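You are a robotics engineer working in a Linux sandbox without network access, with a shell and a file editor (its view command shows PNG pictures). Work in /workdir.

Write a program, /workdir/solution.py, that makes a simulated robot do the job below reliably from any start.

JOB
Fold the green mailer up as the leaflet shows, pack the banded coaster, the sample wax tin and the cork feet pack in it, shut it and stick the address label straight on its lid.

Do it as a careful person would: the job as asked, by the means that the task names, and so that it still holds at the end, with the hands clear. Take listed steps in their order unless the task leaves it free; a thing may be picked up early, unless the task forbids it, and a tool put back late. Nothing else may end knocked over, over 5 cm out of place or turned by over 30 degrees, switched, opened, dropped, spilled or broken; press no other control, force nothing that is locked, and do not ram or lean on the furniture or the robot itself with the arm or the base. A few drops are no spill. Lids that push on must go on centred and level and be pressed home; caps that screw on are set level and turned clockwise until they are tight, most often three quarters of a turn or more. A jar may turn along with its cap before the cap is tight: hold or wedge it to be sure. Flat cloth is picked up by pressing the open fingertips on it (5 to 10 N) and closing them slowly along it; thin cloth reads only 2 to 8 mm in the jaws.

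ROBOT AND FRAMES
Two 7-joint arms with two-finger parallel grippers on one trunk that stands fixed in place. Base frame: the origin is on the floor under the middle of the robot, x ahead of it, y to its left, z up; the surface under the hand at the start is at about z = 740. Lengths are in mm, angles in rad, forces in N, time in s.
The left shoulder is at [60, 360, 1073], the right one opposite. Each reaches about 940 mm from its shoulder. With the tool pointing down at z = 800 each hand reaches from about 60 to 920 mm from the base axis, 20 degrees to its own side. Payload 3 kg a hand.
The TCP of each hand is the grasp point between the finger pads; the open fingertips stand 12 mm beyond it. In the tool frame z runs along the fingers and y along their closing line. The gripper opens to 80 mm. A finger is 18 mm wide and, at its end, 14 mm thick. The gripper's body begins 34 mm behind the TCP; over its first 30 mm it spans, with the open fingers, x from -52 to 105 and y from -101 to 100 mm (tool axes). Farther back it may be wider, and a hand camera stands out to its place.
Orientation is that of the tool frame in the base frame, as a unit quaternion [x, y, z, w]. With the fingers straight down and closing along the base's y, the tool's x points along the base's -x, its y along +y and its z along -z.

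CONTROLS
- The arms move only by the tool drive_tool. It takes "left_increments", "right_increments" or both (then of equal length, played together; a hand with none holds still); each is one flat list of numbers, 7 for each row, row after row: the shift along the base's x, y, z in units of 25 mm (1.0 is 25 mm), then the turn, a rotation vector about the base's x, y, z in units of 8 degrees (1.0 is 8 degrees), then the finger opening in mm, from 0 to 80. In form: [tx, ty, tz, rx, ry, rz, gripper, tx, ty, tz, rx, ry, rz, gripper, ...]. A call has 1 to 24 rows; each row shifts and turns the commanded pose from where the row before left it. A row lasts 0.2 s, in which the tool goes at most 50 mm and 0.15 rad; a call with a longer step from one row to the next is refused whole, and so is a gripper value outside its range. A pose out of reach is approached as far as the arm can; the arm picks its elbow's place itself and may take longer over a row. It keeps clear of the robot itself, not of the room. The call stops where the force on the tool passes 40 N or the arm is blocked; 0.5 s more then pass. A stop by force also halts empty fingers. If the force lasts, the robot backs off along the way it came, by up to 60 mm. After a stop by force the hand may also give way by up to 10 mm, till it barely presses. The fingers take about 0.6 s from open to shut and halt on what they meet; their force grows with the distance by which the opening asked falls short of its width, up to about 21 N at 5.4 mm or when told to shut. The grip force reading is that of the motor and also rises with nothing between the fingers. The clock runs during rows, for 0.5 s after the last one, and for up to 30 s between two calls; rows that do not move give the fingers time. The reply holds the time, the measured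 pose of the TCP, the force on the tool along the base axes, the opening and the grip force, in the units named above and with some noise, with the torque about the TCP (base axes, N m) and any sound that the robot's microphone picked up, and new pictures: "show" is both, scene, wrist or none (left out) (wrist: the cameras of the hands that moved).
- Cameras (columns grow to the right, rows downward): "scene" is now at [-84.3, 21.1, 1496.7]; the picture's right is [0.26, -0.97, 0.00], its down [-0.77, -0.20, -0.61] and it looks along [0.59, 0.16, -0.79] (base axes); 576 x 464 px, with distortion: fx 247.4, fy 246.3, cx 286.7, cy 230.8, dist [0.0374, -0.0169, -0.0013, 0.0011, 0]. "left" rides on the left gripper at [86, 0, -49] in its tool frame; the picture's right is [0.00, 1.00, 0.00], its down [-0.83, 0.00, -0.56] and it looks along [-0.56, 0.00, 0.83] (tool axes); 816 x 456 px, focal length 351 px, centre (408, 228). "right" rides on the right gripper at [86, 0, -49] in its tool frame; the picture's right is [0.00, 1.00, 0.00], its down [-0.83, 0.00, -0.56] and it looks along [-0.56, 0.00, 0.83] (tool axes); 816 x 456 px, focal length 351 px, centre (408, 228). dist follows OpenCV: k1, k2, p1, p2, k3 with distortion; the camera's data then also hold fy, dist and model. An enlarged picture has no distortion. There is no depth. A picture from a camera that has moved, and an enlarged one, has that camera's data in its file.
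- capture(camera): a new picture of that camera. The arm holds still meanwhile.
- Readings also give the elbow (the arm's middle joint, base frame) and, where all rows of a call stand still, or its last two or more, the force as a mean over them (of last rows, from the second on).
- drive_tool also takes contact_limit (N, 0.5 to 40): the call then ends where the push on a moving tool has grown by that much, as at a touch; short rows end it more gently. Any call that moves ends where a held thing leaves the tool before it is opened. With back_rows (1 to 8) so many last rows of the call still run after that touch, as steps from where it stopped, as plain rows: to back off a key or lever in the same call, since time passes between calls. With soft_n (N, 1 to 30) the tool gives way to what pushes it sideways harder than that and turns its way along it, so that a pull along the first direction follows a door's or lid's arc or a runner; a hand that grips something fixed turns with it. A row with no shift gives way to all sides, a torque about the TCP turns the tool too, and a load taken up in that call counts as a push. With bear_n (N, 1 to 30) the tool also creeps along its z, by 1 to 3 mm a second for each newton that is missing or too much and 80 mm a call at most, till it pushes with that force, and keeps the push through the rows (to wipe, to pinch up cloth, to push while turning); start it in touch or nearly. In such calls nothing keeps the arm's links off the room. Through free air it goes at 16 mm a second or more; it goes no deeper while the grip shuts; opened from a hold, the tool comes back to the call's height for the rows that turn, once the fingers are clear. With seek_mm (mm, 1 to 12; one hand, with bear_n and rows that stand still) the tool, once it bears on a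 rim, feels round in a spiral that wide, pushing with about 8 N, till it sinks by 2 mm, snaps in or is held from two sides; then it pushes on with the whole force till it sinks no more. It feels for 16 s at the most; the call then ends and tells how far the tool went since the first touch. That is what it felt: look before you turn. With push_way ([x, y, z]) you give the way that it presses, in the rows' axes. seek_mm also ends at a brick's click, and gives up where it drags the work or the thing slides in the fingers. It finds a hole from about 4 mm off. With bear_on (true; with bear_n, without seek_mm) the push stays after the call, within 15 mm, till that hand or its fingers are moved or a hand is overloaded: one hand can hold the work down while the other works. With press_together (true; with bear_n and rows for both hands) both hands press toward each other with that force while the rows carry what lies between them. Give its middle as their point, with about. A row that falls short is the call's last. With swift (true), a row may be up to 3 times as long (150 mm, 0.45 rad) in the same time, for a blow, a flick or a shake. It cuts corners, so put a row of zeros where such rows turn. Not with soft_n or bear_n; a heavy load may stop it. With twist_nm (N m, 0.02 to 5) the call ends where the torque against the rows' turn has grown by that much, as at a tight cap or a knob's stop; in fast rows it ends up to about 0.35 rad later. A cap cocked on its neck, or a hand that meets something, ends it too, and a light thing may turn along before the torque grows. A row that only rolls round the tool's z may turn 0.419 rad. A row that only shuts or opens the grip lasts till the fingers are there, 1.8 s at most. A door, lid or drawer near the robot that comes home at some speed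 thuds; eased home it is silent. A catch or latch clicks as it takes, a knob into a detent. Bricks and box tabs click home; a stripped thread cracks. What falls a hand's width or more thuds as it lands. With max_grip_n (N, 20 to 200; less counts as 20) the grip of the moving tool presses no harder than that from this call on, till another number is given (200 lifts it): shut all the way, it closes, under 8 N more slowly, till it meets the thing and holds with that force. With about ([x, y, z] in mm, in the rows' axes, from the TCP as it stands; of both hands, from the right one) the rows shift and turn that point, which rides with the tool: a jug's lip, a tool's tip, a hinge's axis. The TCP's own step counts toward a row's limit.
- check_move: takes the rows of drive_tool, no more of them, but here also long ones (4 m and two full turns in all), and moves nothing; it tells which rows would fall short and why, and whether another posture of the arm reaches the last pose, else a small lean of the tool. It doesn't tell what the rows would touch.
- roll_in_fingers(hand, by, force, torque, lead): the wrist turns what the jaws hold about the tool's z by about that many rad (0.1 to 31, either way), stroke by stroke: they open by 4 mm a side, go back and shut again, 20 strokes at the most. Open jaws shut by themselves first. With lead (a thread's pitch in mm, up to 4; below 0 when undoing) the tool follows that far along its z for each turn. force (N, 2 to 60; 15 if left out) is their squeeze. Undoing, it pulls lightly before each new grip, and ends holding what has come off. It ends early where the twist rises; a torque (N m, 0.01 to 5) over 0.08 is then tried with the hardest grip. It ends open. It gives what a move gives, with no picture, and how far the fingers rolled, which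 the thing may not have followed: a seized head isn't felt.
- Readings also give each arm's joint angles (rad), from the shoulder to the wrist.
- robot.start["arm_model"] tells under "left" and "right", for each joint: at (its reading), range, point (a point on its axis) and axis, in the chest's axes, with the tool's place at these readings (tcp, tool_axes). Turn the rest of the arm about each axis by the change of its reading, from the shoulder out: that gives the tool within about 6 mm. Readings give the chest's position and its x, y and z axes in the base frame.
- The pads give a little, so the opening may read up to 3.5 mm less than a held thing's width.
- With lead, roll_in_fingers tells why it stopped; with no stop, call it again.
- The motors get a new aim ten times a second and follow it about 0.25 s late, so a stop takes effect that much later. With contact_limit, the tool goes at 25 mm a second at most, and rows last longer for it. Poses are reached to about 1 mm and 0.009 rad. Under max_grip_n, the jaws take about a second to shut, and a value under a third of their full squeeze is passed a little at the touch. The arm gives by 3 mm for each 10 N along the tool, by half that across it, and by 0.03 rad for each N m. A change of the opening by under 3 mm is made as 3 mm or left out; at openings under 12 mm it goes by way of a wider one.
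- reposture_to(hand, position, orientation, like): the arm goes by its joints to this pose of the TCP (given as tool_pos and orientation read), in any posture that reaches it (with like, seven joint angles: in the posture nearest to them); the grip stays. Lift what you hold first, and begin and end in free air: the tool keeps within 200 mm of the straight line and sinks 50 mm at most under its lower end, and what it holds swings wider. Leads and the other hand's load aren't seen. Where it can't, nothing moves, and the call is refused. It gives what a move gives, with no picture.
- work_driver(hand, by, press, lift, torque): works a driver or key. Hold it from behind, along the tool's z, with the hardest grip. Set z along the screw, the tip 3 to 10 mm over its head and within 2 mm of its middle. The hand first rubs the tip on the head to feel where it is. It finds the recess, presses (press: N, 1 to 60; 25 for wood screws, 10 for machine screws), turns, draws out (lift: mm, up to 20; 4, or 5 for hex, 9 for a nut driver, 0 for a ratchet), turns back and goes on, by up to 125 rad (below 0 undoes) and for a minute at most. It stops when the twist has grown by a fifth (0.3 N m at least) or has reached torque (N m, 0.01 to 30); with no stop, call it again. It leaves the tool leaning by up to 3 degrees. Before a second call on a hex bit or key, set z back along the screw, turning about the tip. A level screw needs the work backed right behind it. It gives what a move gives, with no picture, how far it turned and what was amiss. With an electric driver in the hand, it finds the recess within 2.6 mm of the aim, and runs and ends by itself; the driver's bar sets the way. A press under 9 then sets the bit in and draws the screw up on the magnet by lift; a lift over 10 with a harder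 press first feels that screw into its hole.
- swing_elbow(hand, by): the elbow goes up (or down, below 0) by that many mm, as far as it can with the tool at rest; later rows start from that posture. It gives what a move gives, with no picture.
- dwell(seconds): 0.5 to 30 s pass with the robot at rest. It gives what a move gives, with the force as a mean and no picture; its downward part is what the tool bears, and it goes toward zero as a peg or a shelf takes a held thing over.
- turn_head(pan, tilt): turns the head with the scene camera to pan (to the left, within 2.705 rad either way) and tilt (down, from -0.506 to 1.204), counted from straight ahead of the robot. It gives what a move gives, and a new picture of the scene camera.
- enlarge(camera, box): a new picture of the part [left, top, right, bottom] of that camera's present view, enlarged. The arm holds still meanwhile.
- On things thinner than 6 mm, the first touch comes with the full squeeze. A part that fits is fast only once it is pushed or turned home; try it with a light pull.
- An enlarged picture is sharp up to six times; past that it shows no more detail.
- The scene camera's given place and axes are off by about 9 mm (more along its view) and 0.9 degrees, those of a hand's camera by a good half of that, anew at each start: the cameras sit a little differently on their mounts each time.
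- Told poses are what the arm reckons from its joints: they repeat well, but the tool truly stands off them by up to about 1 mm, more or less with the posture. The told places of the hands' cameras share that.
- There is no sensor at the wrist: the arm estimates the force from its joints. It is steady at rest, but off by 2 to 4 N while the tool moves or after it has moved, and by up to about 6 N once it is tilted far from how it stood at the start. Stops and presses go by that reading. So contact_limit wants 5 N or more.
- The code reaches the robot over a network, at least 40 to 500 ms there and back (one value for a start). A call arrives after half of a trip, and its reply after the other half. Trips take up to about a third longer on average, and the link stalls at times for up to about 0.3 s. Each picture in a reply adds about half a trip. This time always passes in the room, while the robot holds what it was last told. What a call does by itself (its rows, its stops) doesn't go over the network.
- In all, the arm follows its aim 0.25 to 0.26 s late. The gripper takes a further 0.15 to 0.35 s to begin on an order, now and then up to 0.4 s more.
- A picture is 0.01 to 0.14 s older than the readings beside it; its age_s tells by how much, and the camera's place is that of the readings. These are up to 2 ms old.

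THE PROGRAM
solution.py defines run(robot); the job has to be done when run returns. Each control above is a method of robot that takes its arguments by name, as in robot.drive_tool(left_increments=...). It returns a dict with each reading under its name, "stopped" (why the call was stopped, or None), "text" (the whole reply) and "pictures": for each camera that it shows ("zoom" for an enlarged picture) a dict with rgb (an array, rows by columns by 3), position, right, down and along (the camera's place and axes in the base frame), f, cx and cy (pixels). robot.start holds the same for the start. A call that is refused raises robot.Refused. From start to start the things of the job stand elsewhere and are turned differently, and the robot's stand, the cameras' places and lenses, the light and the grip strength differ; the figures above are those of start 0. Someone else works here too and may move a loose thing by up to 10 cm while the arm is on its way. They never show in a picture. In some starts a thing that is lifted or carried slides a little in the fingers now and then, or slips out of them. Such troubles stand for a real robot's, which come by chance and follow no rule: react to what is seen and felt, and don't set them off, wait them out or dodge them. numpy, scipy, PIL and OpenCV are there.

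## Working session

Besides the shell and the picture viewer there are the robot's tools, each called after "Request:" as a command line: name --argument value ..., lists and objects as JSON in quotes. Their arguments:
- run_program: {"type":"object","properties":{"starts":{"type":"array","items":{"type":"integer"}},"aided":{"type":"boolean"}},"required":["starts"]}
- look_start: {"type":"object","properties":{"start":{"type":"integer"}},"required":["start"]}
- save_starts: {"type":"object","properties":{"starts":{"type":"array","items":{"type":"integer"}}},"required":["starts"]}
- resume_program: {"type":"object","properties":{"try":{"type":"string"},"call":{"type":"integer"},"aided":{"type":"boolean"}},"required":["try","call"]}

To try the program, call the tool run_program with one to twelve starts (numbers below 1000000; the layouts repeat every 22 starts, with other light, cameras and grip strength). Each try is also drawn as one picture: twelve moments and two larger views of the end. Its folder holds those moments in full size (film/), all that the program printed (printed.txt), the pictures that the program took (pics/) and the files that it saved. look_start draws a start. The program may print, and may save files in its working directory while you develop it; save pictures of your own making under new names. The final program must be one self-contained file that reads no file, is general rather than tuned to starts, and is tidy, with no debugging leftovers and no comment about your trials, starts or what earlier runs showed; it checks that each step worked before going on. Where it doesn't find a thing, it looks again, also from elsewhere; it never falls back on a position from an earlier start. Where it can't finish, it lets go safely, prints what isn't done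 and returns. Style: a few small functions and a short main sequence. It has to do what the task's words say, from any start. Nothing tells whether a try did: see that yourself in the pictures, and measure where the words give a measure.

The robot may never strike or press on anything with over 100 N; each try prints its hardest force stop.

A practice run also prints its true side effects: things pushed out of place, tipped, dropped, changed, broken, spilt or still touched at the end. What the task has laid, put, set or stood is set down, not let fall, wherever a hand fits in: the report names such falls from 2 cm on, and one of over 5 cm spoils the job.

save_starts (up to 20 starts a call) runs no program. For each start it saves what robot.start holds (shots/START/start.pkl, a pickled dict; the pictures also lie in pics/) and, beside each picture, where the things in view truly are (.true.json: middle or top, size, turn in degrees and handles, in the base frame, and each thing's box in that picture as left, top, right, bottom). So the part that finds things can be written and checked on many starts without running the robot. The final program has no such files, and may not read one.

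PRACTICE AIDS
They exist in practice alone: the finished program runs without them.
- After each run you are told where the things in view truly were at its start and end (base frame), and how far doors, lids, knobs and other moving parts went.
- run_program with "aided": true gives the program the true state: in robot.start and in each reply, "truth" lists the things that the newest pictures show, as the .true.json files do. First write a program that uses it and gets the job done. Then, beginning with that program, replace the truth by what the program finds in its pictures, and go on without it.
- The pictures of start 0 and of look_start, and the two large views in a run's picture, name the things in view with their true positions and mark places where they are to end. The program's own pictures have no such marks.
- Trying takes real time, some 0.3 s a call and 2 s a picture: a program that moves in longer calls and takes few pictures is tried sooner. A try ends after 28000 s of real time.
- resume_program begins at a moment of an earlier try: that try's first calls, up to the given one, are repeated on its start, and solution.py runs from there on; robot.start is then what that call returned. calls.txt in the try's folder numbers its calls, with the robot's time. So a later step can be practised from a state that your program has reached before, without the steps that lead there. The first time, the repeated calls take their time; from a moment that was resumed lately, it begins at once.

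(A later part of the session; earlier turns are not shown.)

```bash
cd /workdir; sed -n 1,380p src/c_steps.py
```

```text
# ---------------------------------------------------------------- front and back wall

BACK_CREASE = vec(0, 63.8, 1.45)
LID_CREASE = vec(0, 63.8, 69.35)


def edge_pose(box, tilt, push, dip=87, height=0.8, opening=70):
    """The near fingertip against the blank's front edge, with the base tilted about its back crease."""
    edge = BACK_CREASE - (194 - push) * along(tilt) + (45, 0, height)
    return box.tip(edge + opening / 2 * along(dip - 90), along(dip), OUT, opening)


def wall_pose(box, tilt, dip, height=0, opening=0, reach=50):
    """The grip on the front wall, with the base tilted about its back crease."""
    crease = BACK_CREASE - 127.6 * along(tilt) + (45, 0, height)
    return box.pose(crease - reach * along(dip), along(dip), OUT, opening)


def pin_pose(box, u, v, height=0):
    """The left hand's shut fingers on the blank, leaning out of the way."""
    return box.tip((u, v, 9 + height), rot(UP, 45) @ along(120), (1, -1, 0), 0)


def pin(rig, box, u, v):
    rig.go(LEFT, [pin_pose(box, u, v, 30)], 25)
    rig.go(LEFT, [pin_pose(box, u, v)], 10)
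    rig.press(LEFT, 27, STILL * 4, bear_on=True)


def unpin(rig, shift):
    rig.press(LEFT, 8, STILL * 3)
    position, _ = rig.aim[LEFT] = rig.pose(LEFT)
    rig.go(LEFT, [(position + (0, 0, 30), None, None), (position + shift, None, None)])


def feel_edge(rig, box, dip, height, give):
    """Push on till the edge springs the finger open by so much; gives how far that took."""
    for push in np.arange(1, 17, 1.2):
        rig.go(box.side, [edge_pose(box, 0, push, dip, height)], 3)
        if rig.width(box.side) > 70 + give:
            break
    return push


def lever_edge(rig, box):
    """Lever the front edge up by friction, so that it stays a little off the table."""
    side, start = RIGHT, edge_pose(box, 0, -7)
    rig.go(side, [raised(start, 20), raised(start, 5)], 15)
    rig.go(side, [start], 3)
    rig.press(side, 6, STILL * 3)
    rig.aim[side] = raised(start, -1)[:2]
    push = feel_edge(rig, box, 87, 0.8, 1.45)
    rig.go(side, [edge_pose(box, tilt, push + 1) for tilt in (1.5, 5, 11, 18, 26, 34)] + STILL * 2, 10)
    rig.go(side, [edge_pose(box, 30, push - 6), edge_pose(box, 28, -25)], 11)
    rig.aim[side] = rig.pose(side)


def scoop_edge(rig, box):
    """Lever the raised edge up again, slip the finger under it and grip; tells if that worked."""
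    side = box.side
    rig.go(side, [edge_pose(box, 0, -16, 72, 25)], 20)
    rig.go(side, [edge_pose(box, 0, -14, 72, 4)], 8)
    push = feel_edge(rig, box, 72, 4, 0.5)
    arc = (5, 0.5, 72), (12, 1.5, 70), (20, 3, 64), (28, 5, 58), (36, 8, 56), (42, 12, 56)
    rig.go(side, [edge_pose(box, tilt, push + more, dip, 4) for tilt, more, dip in arc], 8)
    rig.go(side, [edge_pose(box, 42, push + 12, 56, 4, 40), wall_pose(box, 47, 58, opening=40, reach=57)], 5)
    if not has_card(rig, side):
        rig.go(side, [fingers(70), edge_pose(box, 40, -25)], 20)
    return rig.holding[side]


def has_card(rig, side):
    rig.go(side, [fingers(0)])
    rig.holding[side] = 1.2 < rig.width(side) < 8
    return rig.holding[side]


def grip_card(rig, side):
    if not has_card(rig, side):
        raise Snag('the %s hand has missed the card' % HAND[side])


def shift_mailer(rig, eyes, side, needs):
    """Slide the mailer, which this hand holds, to the place that best meets the needs."""
    start, goal = eyes.box, best_place(eyes.table, eyes.box, eyes.angles, needs)
    position, tool = rig.aim[side]
    rig.go(side, [(origin + turn @ start.local(position), turn @ start.turn.T @ tool, None) for origin, turn in
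                  between((start.origin, start.turn), (goal.origin, goal.turn), 20, 0.05)] + STILL, 25)
    eyes.box = goal
    return goal


def lift_front(rig, box):
    """Get a deep grip on the front wall while the left hand pins the blank down."""
    pin(rig, box, 0, 105)
    for _ in range(5):
        lever_edge(rig, box)
        if scoop_edge(rig, box):
            break
    else:
        raise Snag('the front edge would not lift')
    rig.go(RIGHT, [wall_pose(box, tilt, 60, reach=57) for tilt in (30, 15, 2)], 11)
    rig.go(RIGHT, [fingers(16), wall_pose(box, 0, 60, opening=16)], 5)
    grip_card(rig, RIGHT)
    unpin(rig, (0, 0, 50))


def roll_over(rig, box):
    """Swing the base over the pinned back wall and back again."""
    pin(rig, box, -60, 200)
    rig.go(RIGHT, [wall_pose(box, *point) for point in ((15, 60), (30, 60), (45, 60), (60, 64), (75, 72), (90, 80))], 11)
    rig.press(RIGHT, 12, [wall_pose(box, 102, 84), wall_pose(box, 104, 108)], 8, bear_on=True)
    unpin(rig, (0, 150, 150))
    rig.press(RIGHT, 10, [wall_pose(box, *point) for point in ((114, 109), (126, 110), (135, 111))], 6)
    rig.press(RIGHT, 10, STILL * 20)
    rig.aim[RIGHT] = rig.pose(RIGHT)
    back = (122, 108), (105, 100), (90, 85), (75, 78), (55, 80), (35, 85), (15, 90), (0, 90)
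    rig.go(RIGHT, [wall_pose(box, tilt, dip, 4 if tilt > 20 else 11) for tilt, dip in back], 11)


def overbend_front(rig, box):
    rig.press(RIGHT, 6)
    rig.press(RIGHT, 6, [wall_pose(box, 0, 121, 4)] + STILL * 18, 8)
    rig.go(RIGHT, [wall_pose(box, 0, 100, 4), wall_pose(box, 0, 72, 4), fingers(56)] + STILL, 15)
    rig.aim[RIGHT] = rig.pose(RIGHT)
    rig.go(RIGHT, [wall_pose(box, 0, 72, opening=56, reach=150)], 15)


def raise_walls(rig, eyes):
    eyes.chart(('coaster', 'tin', 'cork'))
    box = eyes.box
    rig.enter(LEFT, [pin_pose(box, 0, 105, 30), pin_pose(box, -60, 160)])
    rig.enter(RIGHT, [edge_pose(box, 0, -7, height=20), wall_pose(box, 0, 60), wall_pose(box, 90, 90)])
    eyes.recheck()
    lift_front(rig, box)
    eyes.angles['front', 0] = 60
    roll_over(rig, shift_mailer(rig, eyes, RIGHT, ROLLING))
    rig.park(LEFT)
    eyes.angles.update({('front', 0): 90, ('back', 0): 62})
    box = shift_mailer(rig, eyes, RIGHT, WALLING)
    overbend_front(rig, box)
    rig.park(RIGHT)
    eyes.locate(front=62, back=62)
    eyes.demand(front=45, back=45)


# ---------------------------------------------------------------- side walls

WALL = dict(front_ear=90, back_ear=90, outer=90, top=90, inner=90)


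def hold_pose(box, angle, opening=0, height=0, u=64):
    """The grip on the front wall, which stands at this angle."""
    return box.pose((u, -63.8, 1.45) - (50 + height) * along(angle), along(angle), OUT, opening)


def hold_front(rig, eyes, side, angle, u=64):
    way = [hold_pose(eyes.box.on(side), angle, 50, height, u) for height in (70, 0)]
    rig.enter(side, way)
    eyes.recheck()
    rig.go(side, way[1:], 20)
    grip_card(rig, side)


def free_front(rig, box, angle, u=64):
    rig.go(box.side, [fingers(opening) for opening in (7, 12, 18, 26, 36)])
    rig.go(box.side, [hold_pose(box, angle, 36, 90, u)], 20)


def ear_pose(box, end, wall, angle, reach, outward, backward, turn, height=0):
    """The shut fingers behind an ear of the back (end 1) or front (end -1) wall."""
    up, inward = vec(0, end * cos(wall), sin(wall)), vec(0, -end * sin(wall), cos(wall))
    ear = vec(cos(angle), 0, 0) + inward * sin(angle)
    behind = vec(sin(angle), 0, 0) - inward * cos(angle)
    z = -unit(vec(np.tan(np.radians(outward)), np.tan(np.radians(backward)), 1))
    point = (99.8, end * 63.8, 1.45) + (39 - 3 * end) * up + reach * ear + (14.5 + end / 2) * behind
    return box.tip(point - height * z, z, (cos(turn), -sin(turn), 0), 0)


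def crease_ear(rig, side, way, back):
    rig.go(side, way, 12)
    rig.wait(4)
    rig.go(side, back, 20)


def crease_ears(rig, box):
    """Overbend both ears of this side, so that they stay about square."""
    def front(angle, reach=45, height=0):
        return ear_pose(box, -1, 88, angle, reach, 20, 0, 30, height)

    def back(angle, reach=44, outward=20, backward=-10, turn=70, wall=72, height=0):
        return ear_pose(box, 1, wall, angle, reach, outward, backward, turn, height)

    side, behind = box.side, back(-25, 52, 27, -15, 0, 66)
    fore = [front(-12, 38)] + [front(angle) for angle in (15, 40, 65, 90, 115, 135, 149)]
    around = [box.pose((195, 10, 130), lean(27), OUT, 0)]
    around += [(behind[0] + box.axes @ shift, *behind[1:]) for shift in ((42, 0, 50), (38, 0, 0), (20, 0, 0))]
    aft = [back(0, 52, 27, -15, 0), back(30, 52, 27, -15, 10), back(60, 50, 22, -12, 35), back(90, 48, 20, -10, 55),
           back(120, turn=60), back(145), back(160), back(174)]
    rig.enter(side, [front(-12, 38, 100)] + fore + around + aft)
    crease_ear(rig, side, fore, [front(120), front(90), front(65), front(65, height=70)])
    rig.go(side, around[:3])
    crease_ear(rig, side, around[3:] + aft, [back(150), back(130, 42), back(115, 42, height=25), back(100, height=80)])


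def inner_pose(box, u, z, outward, opening):
    """The inner fingertip at (u, z); it keeps to the front of a flap that points at the leaflet."""
    shy = np.interp(u, (130, 210), (0, 27)) * np.interp(box.yaw, (-75, -65), (0, box.side == RIGHT))
    point = vec(u, -5 - shy, z) + (opening / 2 + 7) * lean(outward - 90)
    return box.tip(point, lean(outward), FRONT, opening)


def flap_pose(box, angle, outward, under=14, into=1.5):
    """The shut fingers under the free edge of the side flap, which is raised by this angle."""
    flap = lean(-90 - angle)
    edge = (103.2, 0, 1.45) + 139 * flap + 1.45 * lean(-angle)
    point = edge + under * (lean(outward) if angle + outward < 90 else -flap) + (7 - into) * lean(outward - 90)
    return inner_pose(box, point[0], point[2], outward, 0)


def roll_poses_side(box):
    """The inner finger leads the inner wall over the ears and down."""
    arc = (25, 20, 40), (50, 20, 70), (75, 20, 70), (95, 15, 66), (115, 8, 58), (130, 0, 52)
    return [inner_pose(box, 100 - 48 * sin(angle) + 5 * cos(angle), 72 + 48 * cos(angle) + 5 * sin(angle), *hand)
            for angle, *hand in arc]


def straddle_pose(box, opening, z, outward=0):
    """The fingers on both faces of the double wall."""
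    return box.tip((104.7 - max(opening, 9.5) / 2, 0, z), lean(outward), FRONT, opening)


def tip_up(rig, box, angle, pivot, front):
    rig.go(-box.side, [hold_pose(box.tipped(angle * k / 3, pivot).on(-box.side), front) for k in (1, 2, 3)], 10)
    return box.tipped(angle, pivot)


def lift_flap(rig, box, tilt, pivot, front):
    """Get under the flap of the tipped box and raise it while the holder sets the box down."""
    side, tipped = box.side, box.tipped(tilt, pivot)
    stages = [(box.tipped(tilt * share, pivot), angle, outward + tilt * share) for share, angle, outward in
              ((1, 0, 12), (1, 12, 15), (0.75, 28, 15), (0.4, 46, 15), (0, 65, 15), (0, 76, 15), (0, 84, 15), (0, 91, 15))]
    poses = [flap_pose(frame, angle, outward, 16, 3) for frame, angle, outward in stages]
    beside = [flap_pose(tipped, 0, tilt + 8, -70, -10), flap_pose(tipped, 0, tilt + 8, 24, -12)]
    rig.enter(side, beside + poses + roll_poses_side(box))
    rig.go(side, beside[1:], 20)
    for (frame, _, _), pose in zip(stages, poses):
        rig.together({side: [pose], -side: [hold_pose(frame.on(-side), front)]}, 8)


def roll_wall(rig, box):
    side = box.side
    rig.go(side, roll_poses_side(box), 10)
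    rig.go(side, [straddle_pose(box, opening, max(29, opening - 4)) for opening in range(48, 19, -4)], 5)


def lock_wall(rig, box):
    """Pinch the double wall, rock it till its tabs find their slots, and press it home."""
    side, clicks = box.side, rig.clicks
    rig.go(side, [straddle_pose(box, 14, 29, -3), straddle_pose(box, 7.5, 29, 2), straddle_pose(box, 7.5, 29, 8)],
           5, turn=0.04)
    for _ in range(3):
        rig.go(side, [straddle_pose(box, 7.5, 29, outward) for outward in (-6, 8, 0)], turn=0.06)
        rig.press(side, 29, STILL * 14)
        rig.press(side, 29, [fingers(14)] + STILL * 10)
        position, tool = rig.aim[side] = rig.pose(side)
        rig.go(side, [(position + (0, 0, 9), None, None)])
        if rig.clicks >= clicks + 2:
            return
    raise Snag('the tabs did not click home')


def leave_wall(rig, box):
    rig.go(box.side, [fingers(26)] + STILL + [box.tip((99, 0, 110), DOWN, FRONT, 26)], 15)
    rig.park(box.side)


def ear_grip_pose(box, wall, opening=0, away=0):
    """The grip on the back ear, with the back wall at this angle."""
    point = (99.8, 63.8, 1.45) - 46 * along(180 - wall) - 44 * along(90 - wall)
    return box.pose(point - away * along(165 - wall), along(165 - wall), FRONT, opening)


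def span_pose(box, shift=0, height=0, tilt=16, opening=80):
    """One fingertip on the top edge of the back ear, the other against the front wall."""
    skew = rot(UP, -10)
    point = (103, 20 + shift, 58.5 + height) - (opening / 2 + 14) * skew @ along(-tilt)
    return box.tip(point, skew @ along(90 - tilt), skew @ OUT, opening)


def stand_walls(rig, eyes, side):
    """Bring front and back wall upright by their ears, and leave the other hand holding them so."""
    box = eyes.box.on(side)
    way = [ear_grip_pose(box, wall) for wall in (62, 72, 82, 91)]
    rig.enter(side, [ear_grip_pose(box, 62, 30, 70)] + way)
    eyes.recheck()
    rig.go(side, [ear_grip_pose(box, 62, 30)], 15)
    grip_card(rig, side)
    rig.press(side, 6, way[1:], 8)
    rig.press(side, 22, bear_on=True)
    rig.enter(-side, [span_pose(box.on(-side), -30, 70), span_pose(box.on(-side))])
    other = eyes.locate(-side, back=90, outer=8).on(-side)
    rig.go(-side, [span_pose(other, -30, 22)], 10)
    rig.go(-side, [span_pose(other, -12, 20), span_pose(other, -2, 12), span_pose(other, 0, 3)], 6)
    rig.press(-side, 22)
    rig.press(-side, 22, [span_pose(other, 0, 3, 0, 76)] + STILL * 4, 2, bear_on=True)
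    rig.go(side, [fingers(22)] + STILL + [ear_grip_pose(box, 91, 22, 50), box.tip((170, -20, 170), lean(8), FRONT, 0)], 20)


def prepare_side(rig, eyes, side, flap):
    """Crease the ears of this side, and its flap too if asked, while the other hand tips the box."""
    hold_front(rig, eyes, -side, 78)
    box = eyes.locate(front=78).on(side)
    crease_ears(rig, tip_up(rig, box, 22, -104.7 if flap else -172, 88))
    if flap:
        lift_flap(rig, box, 22, -104.7, 88)
        rig.wait(3)
        rig.go(side, [inner_pose(box, u, z, 15, 0) for u, z in ((135, 120), (180, 105), (215, 160))], 20)
    else:
        rig.rise(side)
        rig.go(-side, [hold_pose(box.on(-side), 88)], 10)
    rig.go(-side, [hold_pose(box.on(-side), 78)], 10)
    free_front(rig, box.on(-side), 78)
    rig.park(side)
    rig.park(-side)
    eyes.locate(side, front=65, front_ear=87, back_ear=87, outer=42 * flap)
    eyes.demand(side, front_ear=65, back_ear=65, outer=28 if flap else -20)


def first_wall(rig, eyes, side):
    stand_walls(rig, eyes, side)
    box = eyes.locate(front=88, back=92).on(side)
    eyes.demand(front=78, back=80)
    rest = min(50, eyes.angles['outer', side] - 2)
    beside = [flap_pose(box, rest, 8, -60, -16), flap_pose(box, rest, 8, 14, -14)]
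    way = [flap_pose(box, angle, min(15, angle / 4.5)) for angle in (rest, rest / 2 + 30, 60, 70, 77, 84, 90)]
    rig.enter(side, beside + way + roll_poses_side(box), TABLE + 180)
    rig.go(side, beside[1:], 20)
    rig.go(side, way, 10)
    rig.press(-side, 10, bear_on=True)
    box = eyes.locate(side, outer=88).on(side)
    eyes.demand(side, outer=80)
    roll_wall(rig, box)
    rig.aim[-side] = rig.pose(-side)
    rig.go(-side, [span_pose(box.on(-side), -6, 15), span_pose(box.on(-side), -20, 70)], 8)
    lock_wall(rig, box)
    leave_wall(rig, box)
    rig.park(-side)
    eyes.locate(side, front=87, back=88, **WALL)


def second_wall(rig, eyes, side):
    hold_front(rig, eyes, -side, 87)
    box = eyes.locate().on(side)
    tip_up(rig, box, 26, -104.7, 87)
    lift_flap(rig, box, 26, -104.7, 87)
    box = eyes.locate(side, outer=90).on(side)
    roll_wall(rig, box)
    free_front(rig, box.on(-side), 87)
    lock_wall(rig, box)
    rig.park(-side)
    eyes.box = Frame.flat(*box.origin[:2], -90)
    rig.go(side, [straddle_pose(box, 8, 31)] + STILL + [straddle_pose(eyes.box.on(side), 8, 31)], 8)
    leave_wall(rig, eyes.box.on(side))
    eyes.locate(side, front=89, back=89, **WALL)


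# ---------------------------------------------------------------- packing

# How high above its foot a thing is gripped, and for each turn of the jaws its width and their opening.
GRIPS = {'coaster': (91, [(0, 12, 48)]),
         'tin': (17, [(turn, 44, 62) for turn in range(-60, 91, 30)]),
         'cork': (17, [(0, 36, 56), (90, 70, 80)])}
Grip = namedtuple('Grip', 'height turn width opening pitch tool')


def grip_poses(place, grip):
    """A pose from which the hand's camera sees the thing, and the pose that takes it."""
    tool = place.turn @ rot(UP, grip.turn) @ grip.tool
    return [(place.origin + (grip.height + 70) * tool[:, 2] / tool[2, 2], tool, grip.opening),
```

```bash
cd /workdir; sed -n 380,720p src/c_steps.py
```

```text
    return [(place.origin + (grip.height + 70) * tool[:, 2] / tool[2, 2], tool, grip.opening),
            (place.at((0, 0, grip.height + 20 * abs(tool[2, 1]))), tool, grip.opening)]


def best_grip(rig, eyes, name, place, view):
    """The grip that has room around it and suits the left arm."""
    (height, turns), options = GRIPS[name], []
    tilts = (0, 0), (12, 0), (24, 0), (0, 7), (12, 7), (12, 12), (22, 12)
    for (turn, width, opening), (pitch, roll), camera in product(turns, tilts, (-1, 1)):
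        turned = place.moved((0, 0, 0), turn)
        aside = np.sign(turned.local(rig.arms[LEFT].points[1])[0])
        tool = rot(FRONT, -aside * roll) @ axes(DOWN, vec(0, camera, 0)) @ rot(FRONT, pitch)
        grip = Grip(height, turn, width, opening, pitch, tool)
        look, take = grip_poses(place, grip)
        cost = 0.2 * pitch + 0.6 * roll + width / 4 + (take[1][0, 0] > 0) - 20 * view.bareness(turned, width)
        options.append((cost + max(eyes.crowding(look), eyes.crowding(take)), grip))
    least, best = np.inf, None
    for cost, grip in sorted(options, key=lambda option: option[0]):
        if cost + 7 > least:
            break
        look, take = grip_poses(place, grip)
        cost += rig.cost(LEFT, [raised(look, 80), look, take])
        if cost < least:
            least, best = cost, grip
    if not best or eyes.crowding(grip_poses(place, best)[1]) > 22:
        raise Snag('the %s is out of reach' % name)
    return best


def pick(rig, eyes, name):
    """Take a thing with the left hand; gives the grip."""
    place, view = eyes.find(name)
    grip = best_grip(rig, eyes, name, place, view)
    rig.enter(LEFT, grip_poses(place, grip))
    pose = grip_poses(eyes.refine(name, place), grip)[1]
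    rig.go(LEFT, [raised(pose, 50), raised(pose, 30)], 20)
    rig.go(LEFT, [pose], 5, contact_limit=12)
    rig.go(LEFT, [fingers(0)])
    if not grip.width - 5 < rig.width(LEFT) < grip.width + 3:
        raise Snag('the %s is not in the fingers' % name)
    rig.holding[LEFT], rig.source = True, raised(pose, 0, 0)
    rig.lifted.add(name)
    rig.go(LEFT, [raised(pose, 25, 0)], 10)
    rig.go(LEFT, [raised(pose, 180, 0)], 25)
    return grip


def over_mailer(rig, eyes, poses, height):
    """Bring what the left hand holds to the first of poses(box), wherever the mailer is by then."""
    for _ in range(3):
        rig.enter(LEFT, poses(eyes.box), height)
        if eyes.stayed():
            break
    if rig.width(LEFT) < 6:
        raise Snag('the load has slipped out of the fingers')
    return eyes.box


def set_down(rig, pose):
    """Lower the load to the pose, or till it touches."""
    rig.go(LEFT, [raised(pose, 20)], 10, contact_limit=12)
    rig.feel(LEFT, [pose])


def put_coaster(rig, eyes, grip):
    """Stand it on the floor, leaning, and let it down on one finger."""
    foot = vec(52, 0, 2.9)

    def held(box, angle, height=0):
        point = foot + 87 * lean(90 + angle) + 6 * lean(180 + angle) + (0, 0, height)
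        position, tool, _ = box.pose(point, lean(angle - 90), FRONT)
        return position, tool @ rot(FRONT, grip.pitch), 0

    def propped(box):
        stages = (42, 18, 16), (36, 10, 16), (30, 4, 16), (24, 0, 15), (18, 0, 7)
        return [box.tip(foot + 95 * lean(90 + angle) + depth * lean(-outward) + 40 * lean(-90 - outward),
                        lean(-outward), FRONT, 80) for angle, outward, depth in stages]

    box = over_mailer(rig, eyes, lambda box: [held(box, 80, 150), held(box, 66)] + propped(box), CLEAR + 60)
    lower = propped(box)
    away = lower[-1][0] - 10 * box.axes[:, 0], *lower[-1][1:]
    rig.go(LEFT, [held(box, 74, 85)], 15)
    set_down(rig, held(box, 66))
    rig.go(LEFT, [fingers(opening) for opening in (18, 26, 34, 42, 50, 58, 66, 74, 80)])
    rig.go(LEFT, lower + [away], 3)
    rig.go(LEFT, [raised(away, 150)], 20)


def put_flat(rig, eyes, grip):
    """The tin goes on the coaster, the cork feet beside it or, if held by their ends, in front of the tin."""
    point, outward, pitch = {44: ((25, 8, 15), -6, 7), 36: ((-58, 0, 7), 12, 0), 70: ((25, -35, 19), -6, 3)}[grip.width]
    opening = min(80, grip.width + 10)

    def held(box, height, opening=0):
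        z, gap = lean(outward), 2 + grip.width / 2 * sin(abs(outward)) + 25 * sin(abs(grip.pitch - pitch))
        position, tool, _ = box.pose(point + vec(0, 0, height + gap) - 17 * z, z, FRONT)
        return position, tool @ rot(FRONT, pitch), opening

    box = over_mailer(rig, eyes, lambda box: [held(box, 130), held(box, 0)], CLEAR + 25)
    rig.go(LEFT, [held(box, 70)], 20)
    set_down(rig, held(box, 0))
    rig.go(LEFT, [fingers(opening)] + STILL + [held(box, 150, opening)], 20)


def is_packed(rig, eyes, name):
    """Look into the mailer, from a second place if need be."""
    poses = [eyes.box.pose(point, DOWN, FRONT, 80) for point in ((0, 0, 190), (-30, 0, 150))]
    if np.linalg.norm(rig.pose(LEFT)[0] - poses[0][0]) > 150:
        rig.enter(LEFT, poses)
    for pose in poses:
        rig.go(LEFT, [pose] + STILL)
        eyes.locate()
        packed = eyes.lies_inside('lying coaster' if name == 'coaster' else name)
        if packed:
            break
    rig.park(LEFT)
    return packed


def pack(rig, eyes, name, put):
    if name not in rig.lifted or not is_packed(rig, eyes, name):
        put(rig, eyes, pick(rig, eyes, name))
        if not is_packed(rig, eyes, name):
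            raise Snag('the %s is not in the mailer' % name)


# ---------------------------------------------------------------- the lid

def wing_pose(box, angle, reach, opening, away=0):
    """From the side: the front fingertip behind the lid's wing, which is folded by this angle."""
    point = vec(92.2 + reach * cos(angle) + 1.5 * sin(angle) + 4.5, 63.8 - reach * sin(angle) + 1.5 * cos(angle), 125)
    point[1] += opening / 2 + 14 * np.clip((105 - angle) / 30, 0, 1)
    return box.tip(point - away * lean(60), lean(60), (1, 0, -1), opening)


def crease_wing(rig, box):
    """Sweep the wing round against the lid and pinch it there, so that it stays square."""
    sweep = [wing_pose(box, *point) for point in
             ((-27, 46, 20), (0, 40, 20), (25, 40, 20), (50, 40, 40), (75, 38, 60), (100, 36, 70), (120, 34, 70))]
    pinch = [wing_pose(box, angle, -21 / cos(angle), 3 - 21 * sin(angle) / cos(angle)) for angle in (130, 140, 150)]
    rig.enter(box.side, sweep)
    rig.go(box.side, sweep[1:], 10)
    rig.go(box.side, pinch[:2] + [raised(pinch[2], 0, 9.5)] + STILL * 3, 6)
    rig.wait(4)
    rig.go(box.side, [sweep[-1], wing_pose(box, 90, 36, 70), wing_pose(box, 90, 36, 70, 60)], 15)


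def tuck_pose(box, lid, tuck, opening=0, away=0):
    """The grip on the tuck flap; lid is the lid's angle over the shut box."""
    point = LID_CREASE + (58, 0, 0) - 124.4 * along(lid) - (35 + away) * along(lid - tuck)
    return box.pose(point, along(lid - tuck), OUT, opening)


def crease_tuck(rig, box):
    bend = [tuck_pose(box, 90 + 2.5 * k, 17.5 * k) for k in range(1, 7)]
    rig.enter(box.side, [tuck_pose(box, 90, 0, 40, 100), tuck_pose(box, 90, 0, 40)] + bend)
    rig.go(box.side, [tuck_pose(box, 90, 0, 40)], 20)
    grip_card(rig, box.side)
    rig.go(box.side, bend, 12)
    rig.wait(2)
    rig.go(box.side, [tuck_pose(box, 98, 75), tuck_pose(box, 90, 55), fingers(50)] + STILL
           + [tuck_pose(box, 90, 55, 50, 90)], 20)


def vee_pose(box, lid, tuck, dip, depth, slack=0):
    """The crease between lid and tuck flap wedged this deep between the fingertips."""
    rear, fore = dip - lid, lid - tuck + 180 - dip
    back, front = (depth * sin(rear) + 1.45) / cos(rear) + slack, (depth * sin(fore) + 1.45) / cos(fore)
    point = LID_CREASE - 124.4 * along(lid) + depth * along(dip) + (back - front) / 2 * along(dip - 90)
    return box.tip(point, along(dip), OUT, min(80, back + front))


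def shut_lid(rig, box):
    """Keep the tuck flap folded under while the lid swings down, then push the lid home."""
    def over(shift, height, dip):
        return box.tip(LID_CREASE + (0, shift, 124.4 + height) + 37 * along(dip - 90), along(dip), OUT, 60)

    def push(lid, dip, opening):
        point = LID_CREASE - 90 * along(lid) + 1.5 * along(lid - 90) - opening / 2 * along(dip - 90)
        return box.tip(point, along(dip), OUT, opening)

    side = box.side
    near = [over(-40, 55, 90), over(-42, 20, 90), over(-45, 0, 98)]
    swing = [vee_pose(box, 90, 104, 110, 20, 6), vee_pose(box, 88, 114, 113, 27)]
    swing += [vee_pose(box, lid, 123, lid + 25, 31) for lid in np.linspace(86, 21, 8)]
    rig.enter(side, near + swing)
    rig.go(side, near, 12)
    rig.go(side, swing, 8)
    rig.go(side, [push(21, 62, swing[-1][2]), push(19, 76, 50), push(17, 90, 60)], 5)
    rig.go(side, [push(1, 90, 60)], 4)
    rig.press(side, 12)
    rig.go(side, [push(30, 90, 60)], 6)


def crease_lid(rig, eyes, side, tuck):
    """Crease this side's wing, and the tuck flap too if asked, while the other hand holds the box."""
    if not tuck:
        eyes.chart()
    u = 52 if tuck else 75
    hold_front(rig, eyes, -side, 90, u)
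    if not tuck:
        eyes.locate()
        shift_mailer(rig, eyes, -side, CREASING)
    box = eyes.locate().on(side)
    crease_wing(rig, box)
    if tuck:
        crease_tuck(rig, box)
    rig.park(side)
    if tuck:
        box = shift_mailer(rig, eyes, -side, SHUTTING)
    rig.go(-side, [fingers(36)] + STILL)
    rig.go(-side, [box.on(-side).tip((u, v, z), DOWN, OUT) for v, z in ((-64, 73), (-124, 78))], 20)
    rig.park(-side)
    eyes.locate(side, wing=93, tuck=56 * tuck)
    eyes.demand(side, wing=84, tuck=35 if tuck else -20)


# ---------------------------------------------------------------- the label

def pinch_pose(frame, point, dip, opening, away=0):
    """From the left front, with the jaws closing on the faces of a sheet that dips along v."""
    skew = rot(along(dip - 90), -30)
    return frame.tip(point - away * skew @ along(dip), skew @ along(dip), skew @ OUT, opening)


def take_label(rig, eyes):
    label, _ = eyes.find('label')

    def pinch(opening, away=0, height=0):
        return pinch_pose(label, vec(0, -45 + min(8, height / 6), 80 + height), 38, opening, away)

    rig.enter(LEFT, [pinch(36, 40), pinch(36)])
    rig.go(LEFT, [pinch(36)], 10)
    rig.go(LEFT, [fingers(0)] + STILL)
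    rig.go(LEFT, [pinch(0, 0, 15), pinch(0, 0, 50)], 6)
    rig.go(LEFT, [pinch(0, 0, 150)], 15)


def lay_label(rig, box):
    """Touch the far end down at the back of the lid, lay the rest toward the front and let go."""
    def held(slope, height=0, opening=0, back=0):
        chord = 102 - max(0, 46 - slope) ** 2 / 400
        return pinch_pose(box, (0, 57 - back, 69 + height) - chord * along(slope), 52, opening)

    def finger(height):
        return box.tip((15, 40, 69 + height), (-0.6, -0.3, -1), OUT, 0)

    rig.enter(LEFT, [held(59, 10), held(12)])
    rig.go(LEFT, [held(slope) for slope in (59, 54, 46, 36, 26, 18, 13)], 5)
    rig.enter(RIGHT, [finger(10)])
    rig.press(RIGHT, 6, bear_on=True)
    rig.go(LEFT, [held(13, 0, 6), held(13, 5, 16)] + STILL + [held(13, 5, 16, 35)], 3)
    rig.park(LEFT)
    rig.park(RIGHT)


def smooth_label(rig, box):
    def dab(v, height):
        return box.tip((0, v, 68 + height), DOWN, FRONT, 24)

    rig.enter(RIGHT, [dab(48, 10), dab(-48, 10)])
    for v in np.linspace(48, -48, 6):
        rig.go(RIGHT, [dab(v, 10), dab(v, 6)], 10)
        rig.press(RIGHT, 8)
        rig.aim[RIGHT] = rig.pose(RIGHT)
        rig.go(RIGHT, [dab(v, 14)], 10)
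    rig.park(RIGHT)


def shut(rig, eyes):
    shut_lid(rig, eyes.box.on(RIGHT))
    rig.park(RIGHT)
    eyes.locate(lid=91, tuck=89)
    eyes.demand(lid=86, tuck=80)


def label(rig, eyes):
    take_label(rig, eyes)
    lay_label(rig, eyes.box)
    smooth_label(rig, eyes.locate())


STEPS = [
    ('find the blank', survey),
    ('raise the front and the back wall', raise_walls),
    ('fold the left ears in', prepare_side, LEFT, False),
    ('fold the right ears in', prepare_side, RIGHT, True),
    ('roll the right wall over', first_wall, RIGHT),
    ('roll the left wall over', second_wall, LEFT),
    ('pack the coaster', pack, 'coaster', put_coaster),
    ('pack the tin', pack, 'tin', put_flat),
    ('pack the cork feet', pack, 'cork', put_flat),
    ('fold the left wing in', crease_lid, LEFT, False),
    ('fold the right wing and the tuck flap in', crease_lid, RIGHT, True),
    ('shut the lid', shut),
    ('stick the label on', label)]


def let_go(rig):
    """Put back what is carried, open both hands, draw them back along the fingers and park them."""
    if rig.source and rig.holding[LEFT] and rig.width(LEFT) > 6:
        rig.enter(LEFT, [raised(rig.source, 40)])
        rig.feel(LEFT, [rig.source])
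    rig.source = None
    for side in HAND:
        position, tool = rig.aim[side] = rig.pose(side)
        if position[2] < CLEAR - 50:
            opening = min(80, rig.width(side) + 14)
            rig.go(side, [fingers(opening)] + STILL + [(position - 60 * tool[:, 2], None, None)], 15)
            rig.rise(side)
    for side in HAND:
        rig.park(side)


def attempt(rig, eyes, step, details):
    """Do a step; if it goes wrong, let go, look again and begin it anew."""
    for again in range(3):
        try:
            if again:
                let_go(rig)
                if step is not survey:
                    eyes.locate()
            step(rig, eyes, *details)
            return True
        except (Snag, rig.robot.Refused) as snag:
            print('Trouble:', snag)
    return False


def run(robot):
    rig = Rig(robot)
    let_go(rig)
    eyes = Eyes(rig)
    for number, (_, step, *details) in enumerate(STEPS):
        if not attempt(rig, eyes, step, details):
            let_go(rig)
            print('Not done:', '; '.join(task for task, *_ in STEPS[number:]))
            return
```

```bash
cd /workdir; cat src/hook.py; cat dev/rp.py; cat dev/look.py; cat dev/ed.py
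```

```text
import sys, pickle, os
from PIL import Image
np.set_printoptions(precision=1, suppress=True, linewidth=200)
class Dev:
    """stands between the program and the robot: logs, keeps truth and pictures"""
    def __init__(s, robot):
        s.robot = robot; s.Refused = robot.Refused; s.mock = getattr(robot, 'mock', 0) is True; s.calls = 0; s.n = 0; s.things = {}; s.views = []; s.zs = 0; s.pics = []; s.box = None
        s.log = open('log.txt', 'w', buffering=1); sys.stdout = s.log
        s.start = robot.start
        if 'time' not in s.start: s.start = dict(robot.dwell(seconds=0.5)); s.calls = 1
        s.start = dict(s.start, arm_model=robot.start.get('arm_model') or ARM_MODEL); s.r = s.start; s.note(s.start)
    def note(s, r):
        s.n += 1
        if 'time' in r: s.r = r
        for x in r.get('truth') or []: s.things[x['name'].replace('green mailer ', '')] = dict(x, t=s.n)
    def where(s):
        f = sys._getframe(2); out = []
        while f and f.f_code.co_name not in ('run', '_run', 'main'):
            if 'self' not in f.f_locals and 's' not in f.f_locals and f.f_code.co_name not in ('attempt', '<lambda>', 'work', 'g', 'resumed'): out.append((f.f_code.co_name, f.f_lineno - f.f_code.co_firstlineno))
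            f = f.f_back
        return out
    def __getattr__(s, name):
        def call(**kw):
            w = s.where(); tag = '/'.join(n for n, _ in w[::-1][:2]) + (':%d' % w[::-1][:2][-1][1] if w else '')
            if s.mock: s.robot.tag = tag
            try: r = getattr(s.robot, name)(**kw)
            except s.Refused as e: print('REFUSED', tag, name, str(e)[:120], np.round(kw.get('like', 0), 2).tolist()); raise
            s.calls += 1; s.note(r)
            if name == 'turn_head': s.scene = r['pictures']['scene']
            if name in ('capture', 'enlarge'): s.pics.append((kw['camera'], list(r['pictures'].values())[0]))
            if name in ('drive_tool', 'reposture_to'):
                extra = [l[:170] for l in r['text'].split('\n') if l and not l.startswith(('time', 'left_', 'right_', 'chest', 'head', 'left joints', 'right joints', 'stops so', 'truth'))]
                if extra: print('#%d NOTE' % s.calls, tag, extra)
                if not s.mock:
                    k = s.calls; watch = name == 'drive_tool' and (r['stopped'] or any(n in WATCH for n, _ in w))
                    if watch: s.snap('scene')
                    print('%s%d' % ('#' if watch else '~', k), tag, s.line(watch), '\t', r['left_joint angles'], r['right_joint angles'])
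                    if watch and EYES and EYES.box and (r['stopped'] or any(n in ZOOM or '%s:%d' % (n, l) in ZOOM for n, l in w)): s.zoom(tag)
            return r
        return call
    def line(s, truth=True):
        r = s.r; M = s.box.turn if s.box else np.eye(3); out = ''
        if truth:
            t = s.things.get('green mailer', {})
            out = '| ' + s.angles() + ' | %s %s %s%s' % ([int(x) for x in t.get('centre', [])], t.get('yaw'), t.get('tilt'), '' if t.get('t') == s.n else '?')
        return out + ''.join(' %s %s %s' % (h[0].upper(), (M.T @ r[h + '_contact_force']).round().astype(int), r[h + '_grip_width']) for h in HAND.values())
    def angles(s):
        T = s.things
        for w, k in (('back wall', 'left back ear'), ('back wall', 'right back ear'), ('front wall', 'left front ear'), ('front wall', 'right front ear')):
            e = T.get(k)
            if e and e['t'] == s.n and T.get(w, {}).get('t') != s.n and T['green mailer']['tilt'] < 2:
                a = vec(*e['axis']); a *= np.sign(a[2]); a = rot(UP, -T['green mailer']['yaw']) @ a; T[w] = dict(now=np.degrees(np.arctan2(a[2], a[1] * (1 if 'back' in w else -1))), t=s.n)
        return ' '.join(''.join(w[0] for w in k.split()).upper() + '=%.0f' % v['now'] for k, v in sorted(T.items()) if 'now' in v and v['t'] == s.n and abs(v['now']) > 1.5)
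    def snap(s, cam, box=None):
        r = s.robot.enlarge(camera=cam, box=box) if box else s.robot.capture(camera=cam); s.calls += 1; s.note(r)
        if cam == 'scene' and not box: s.scene = r['pictures'][cam]
        return r['pictures']['zoom' if box else cam]
    def window(s, half):
        p = s.scene; d = EYES.box.origin + (30, 0, 50) - p['position']; z = d @ p['along']
        x, y = p['cx'] + p['f'] * (d @ p['right']) / z, p['cy'] + p['f'] * (d @ p['down']) / z
        return [int(x - half * 1.24), int(y - half), int(x + half * 1.24), int(y + half)]
    def zoom(s, name):
        im = s.snap('scene', s.window(75))['rgb'].copy(); s.zs += 1; cv2.putText(im, name, (5, 22), 0, 0.6, (255, 255, 0), 2); Image.fromarray(im).save('z%02d.png' % s.zs)
    def true_box(s, prior):
        T = {k: v for k, v in s.things.items() if s.mock or v['t'] > s.fresh}; A = []; B = []; t = T.get('green mailer'); yaw = t['yaw'] if t else None
        if t and t['tilt'] < 3: A.append((0, 0)); B.append(t['centre'][:2])
        for k, a in {'left outer wall': (-103.2, 0), 'right outer wall': (103.2, 0), 'front wall': (0, -63.8), 'back wall': (0, 63.8)}.items():
            if 'pivot' in T.get(k, {}): A.append(a); B.append(T[k]['pivot'][:2])
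        if len(A) < 2 and yaw is None or not A: return None
        A = np.array(A, float); B = np.array(B, float); a = A - A.mean(0); b = B - B.mean(0)
        if len(A) > 1:
            y = np.degrees(np.arctan2((a[:, 0] * b[:, 1] - a[:, 1] * b[:, 0]).sum(), (a * b).sum())); yaw = y if yaw is None else np.clip(y, yaw - 0.5, yaw + 0.5)
        s.box = Frame.flat(*(B.mean(0) - rot(UP, yaw)[:2, :2] @ A.mean(0)), yaw)
        return s.box
EYES = None; TRIES = 3; RESUME = None
NAME = {k: (('', 'right ', 'left ')[k[1]] + dict(front='front wall', back='back wall', lid='lid', tuck='tuck flap', front_ear='front ear', back_ear='back ear', outer='outer wall', top='wall top', inner='inner wall', wing='lid wing')[k[0]]) for k in CREASES}
def state_of(e): return dict(errors={k: v.round(3).tolist() for k, v in e.errors.items()}, box=e.box and [*map(float, e.box.origin[:2].round(2)), round(float(e.box.yaw), 2)], angles={k: round(float(v), 1) for k, v in e.angles.items()}, table=e.table and [round(float(x)) for x in e.table[:2]])
def spy(name):
    f = getattr(Eyes, name)
    def g(e, *a, **kw):
        D = DEV; SCORES.clear(); D.pics = []; D.fresh = n0 = D.n; k = D.calls; before = state_of(e); w = D.where(); tag = '/'.join(n for n, _ in w[::-1][:2]); res = None; text = ''
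        try: res = f(e, *a, **kw); return res
        finally:
            T = {a: b for a, b in D.things.items() if b['t'] > n0}
            if name == 'locate':
                t = D.true_box(None); D.box = e.box; text = 'at %s ' % state_of(e)['box']
                if t: text += 'err %s ' % np.r_[t.local(e.box.origin)[:2], e.box.yaw - t.yaw]
                text += 'mis %.0f ' % View(D.pics[0][1], 'scene', e.errors).misfit(mailer_faces(e.box, e.seen))
                for c in CREASES:
                    tr = T.get(NAME[c], {}).get('now')
                    if (abs(e.seen[c]) > 3 or abs(tr or 0) > 3) and not (abs(e.seen[c] - 90) < 4 and abs((tr or 90) - 90) < 3 and c[0] not in ('wing', 'lid', 'tuck', 'front', 'back')): text += ''.join(w[0] for w in NAME[c].split()).upper() + ('=%.0f' % e.seen[c] if tr is None else '%.0f' % tr + ('(%.0f)' % e.seen[c] if abs(tr - e.seen[c]) > 3 else '')) + ' '
            elif name == 'lies_inside': text = '%s %s' % (a[0], res)
            elif res is not None:
                res = res[0] if name == 'find' else res
                t = T.get(dict(coaster='coaster stand', tin='sample wax tin', cork='cork feet pack', label='address label')[a[0]]); text = '%s %s %.0f' % (a[0], res.origin[:2], res.yaw)
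                if t: text += ' err %s %.1f' % (res.origin[:2] - t['centre'][:2], (res.yaw - t['yaw'] + 45) % 90 - 45)
            print('@%d' % k, tag, name, text, '' if name == 'locate' else 'score %s' % np.round(SCORES, 2).tolist())
            D.views.append(dict(call=k, fn=name, args=[x if not isinstance(x, Frame) else [*x.origin[:2], x.yaw] for x in a], kw=kw, before=before, where=w, things=T, r={a: b for a, b in D.r.items() if a not in ('pictures', 'truth', 'text')},
                pics=[(c, dict(p, rgb=cv2.imencode('.png', p['rgb'])[1])) for c, p in D.pics]))
            pickle.dump(D.views, open('views.pkl', 'wb'))
    setattr(Eyes, name, g)
for _n in ('locate', 'find', 'refine', 'lies_inside'): spy(_n)
SCORES = []; _spot = spot
def spot(*a):
    r = _spot(*a); SCORES.append(r[1]); return r
_best_grip = best_grip
def best_grip(rig, eyes, name, place, view):
    g = _best_grip(rig, eyes, name, place, view); p = grip_poses(place, g)[1]; print('GRIP', name, g[1:5], 'z', (100 * p[1][:, 2]).round(), 'x', (100 * p[1][:, 0]).round(), 'crowd %.0f' % eyes.crowding(p)); return g
_attempt = attempt
def attempt(rig, eyes, step, details):
    global EYES
    EYES = eyes; k = [i for i, x in enumerate(STEPS) if x[1] is step and list(x[2:]) == list(details)][0]; count = [0]
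    print('STEP %d call %d t=%.0f' % (k, DEV.calls, DEV.r['time']), step.__name__, '\t', state_of(eyes))
    def work(*a):
        count[0] += 1
        try: return step(*a)
        except Snag as e:
            if eyes.box: DEV.snap('scene'); print('SNAG', DEV.calls, e, DEV.line()); DEV.zoom('snag')
            if count[0] >= TRIES: raise Quit()
            raise
    return _attempt(rig, eyes, step if step is survey else work, details)
class Quit(Exception): pass
def PREP(rig, e, S, k):
    if k > 1:
        e.chart()
        if S.get('table'): e.table = e.table._replace(front=S['table'][0], back=S['table'][1])
def resumed(robot):
    global EYES
    k, S = RESUME; rig = Rig(robot); EYES = e = Eyes(rig)
    e.errors.update({a: vec(*b) for a, b in S['errors'].items()}); e.box = Frame.flat(*S['box']); e.angles = S['angles']; PREP(rig, e, S, k)
    for _, step, *details in STEPS[k:]:
        if not attempt(rig, e, step, details): return
_run = run
def run(robot):
    global DEV
    DEV = Dev(robot)
    try: (main if 'main' in globals() else resumed if RESUME else _run)(DEV)
    except Quit: pass
    print('END t=%.0f calls=%d' % (DEV.r['time'], DEV.calls))
WATCH = ZOOM = ()
ARM_MODEL={'left': {'at': [0.02251, -0.51714, -0.01833, 2.57995, -0.01012, 1.07896, 0.01187], 'range': [[-2.86234, 2.86234], [-1.72788, 1.72788], [-2.86234, 2.86234], [0.10472, 3.03687], [-2.86234, 2.86234], [-0.57596, 3.12414], [-3.64774, 2.07694]], 'point': [[60.0, 360.0, 0.0], [60.0, 360.0, 0.0], [-96.2, 363.5, 274.7], [-24.5, 363.4, 315.5], [352.9, 359.9, 206.8], [352.9, 359.9, 206.8], [440.9, 358.9, 99.7]], 'axis': [[0.0, 0.0, -1.0], [0.0225, 0.9997, 0.0], [0.4942, -0.0111, -0.8693], [0.0066, 0.9999, -0.009], [-0.8813, 0.0101, 0.4724], [0.0113, 0.9999, -0.0001], [0.0001, 0.0001, 1.0]], 'slides': [False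, False, False, False, False, False, False], 'tcp': [440.9, 358.9, -0.3], 'tool_axes': [[-1.0, -0.0005, 0.0001], [-0.0005, 1.0, -0.0001], [-0.0001, -0.0001, -1.0]]}, 'right': {'at': [0.40823, 0.44733, 0.08133, 1.41564, -0.03665, 1.28002, 0.49236], 'range': [[-2.86234, 2.86234], [-1.72788, 1.72788], [-2.86234, 2.86234], [0.10472, 3.03687], [-2.86234, 2.86234], [-0.57596, 3.12414], [-3.64774, 2.07694]], 'point': [[60.0, -360.0, 0.0], [60.0, -360.0, 0.0], [185.4, -305.7, 284.9], [250.8, -270.1, 249.3], [597.3, -87.8, 218.3], [597.3, -87.8, 218.3], [674.9, -46.2, 111.3]], 'axis': [[0.0, 0.0, 1.0], [-0.3971, 0.9178, 0.0], [0.397, 0.1717, 0.9016], [-0.4629, 0.8857, 0.0351], [0.8444, 0.4527, -0.2866], [-0.4725, 0.8813, 0.0], [0.0, 0.0, -1.0]], 'slides': [False, False, False, False, False, False, False], 'tcp': [674.9, -46.2, 11.3], 'tool_axes': [[-1.0, 0.0002, 0.0], [0.0002, 1.0, 0.0], [0.0, 0.0, -1.0]]}}
"""replay helpers: program namespace, Eyes restored from a run's STEP line, saved pictures"""
import json,glob,numpy as np,cv2,re
from PIL import Image
N={}; exec(''.join(open('/workdir/src/'+f).read() for f in ('a_base.py','b_model.py','b_eyes.py','c_steps.py')),N); globals().update({k:v for k,v in N.items() if k[0]!='_'})
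def pic(d,name):
    p=json.load(open('%s/pics/%s.json'%(d,name))); p['rgb']=np.array(Image.open('%s/pics/%s.png'%(d,name)).convert('RGB')); return p
def restore(d,step):
    l=[x for x in open(d+'/log.txt') if x.startswith('STEP %d '%step)][-1]; S=eval(l.split('\t')[1])
    e=Eyes.__new__(Eyes); e.errors={a:vec(*b) for a,b in S['errors'].items()}; e.box=Frame.flat(*S['box']); e.angles=S['angles']; e.edge=S['edge']; e.room=np.ones(GRID.shape[:2]); e.places={}; e.seen={}
    return e
"""look.py RUN call,call,... [cols width]: pictures of logged looks"""
from vdata import *
import sys
V=views(sys.argv[1]+'*'); cs=[int(c) for c in sys.argv[2].split(',')]; ims=[];tx=[]
for x in V:
    if x['call'] in cs:
        for c,p in x['pics']: ims.append(dec(p)['rgb']); tx.append('%d %s'%(x['call'],c))
sheet(ims,int(sys.argv[3]) if len(sys.argv)>3 else 3,int(sys.argv[4]) if len(sys.argv)>4 else 600,texts=tx)
import os; os.chdir('/workdir/src')
def sub(f,a,b,n=1):
    s=open(f).read(); assert s.count(a)>=1,(f,a); open(f,'w').write(s.replace(a,b) if n==0 else s.replace(a,b,n))
def span(f,a,b,new):
    s=open(f).read(); i=s.index(a); j=s.index(b,i); open(f,'w').write(s[:i]+new+s[j:])
```

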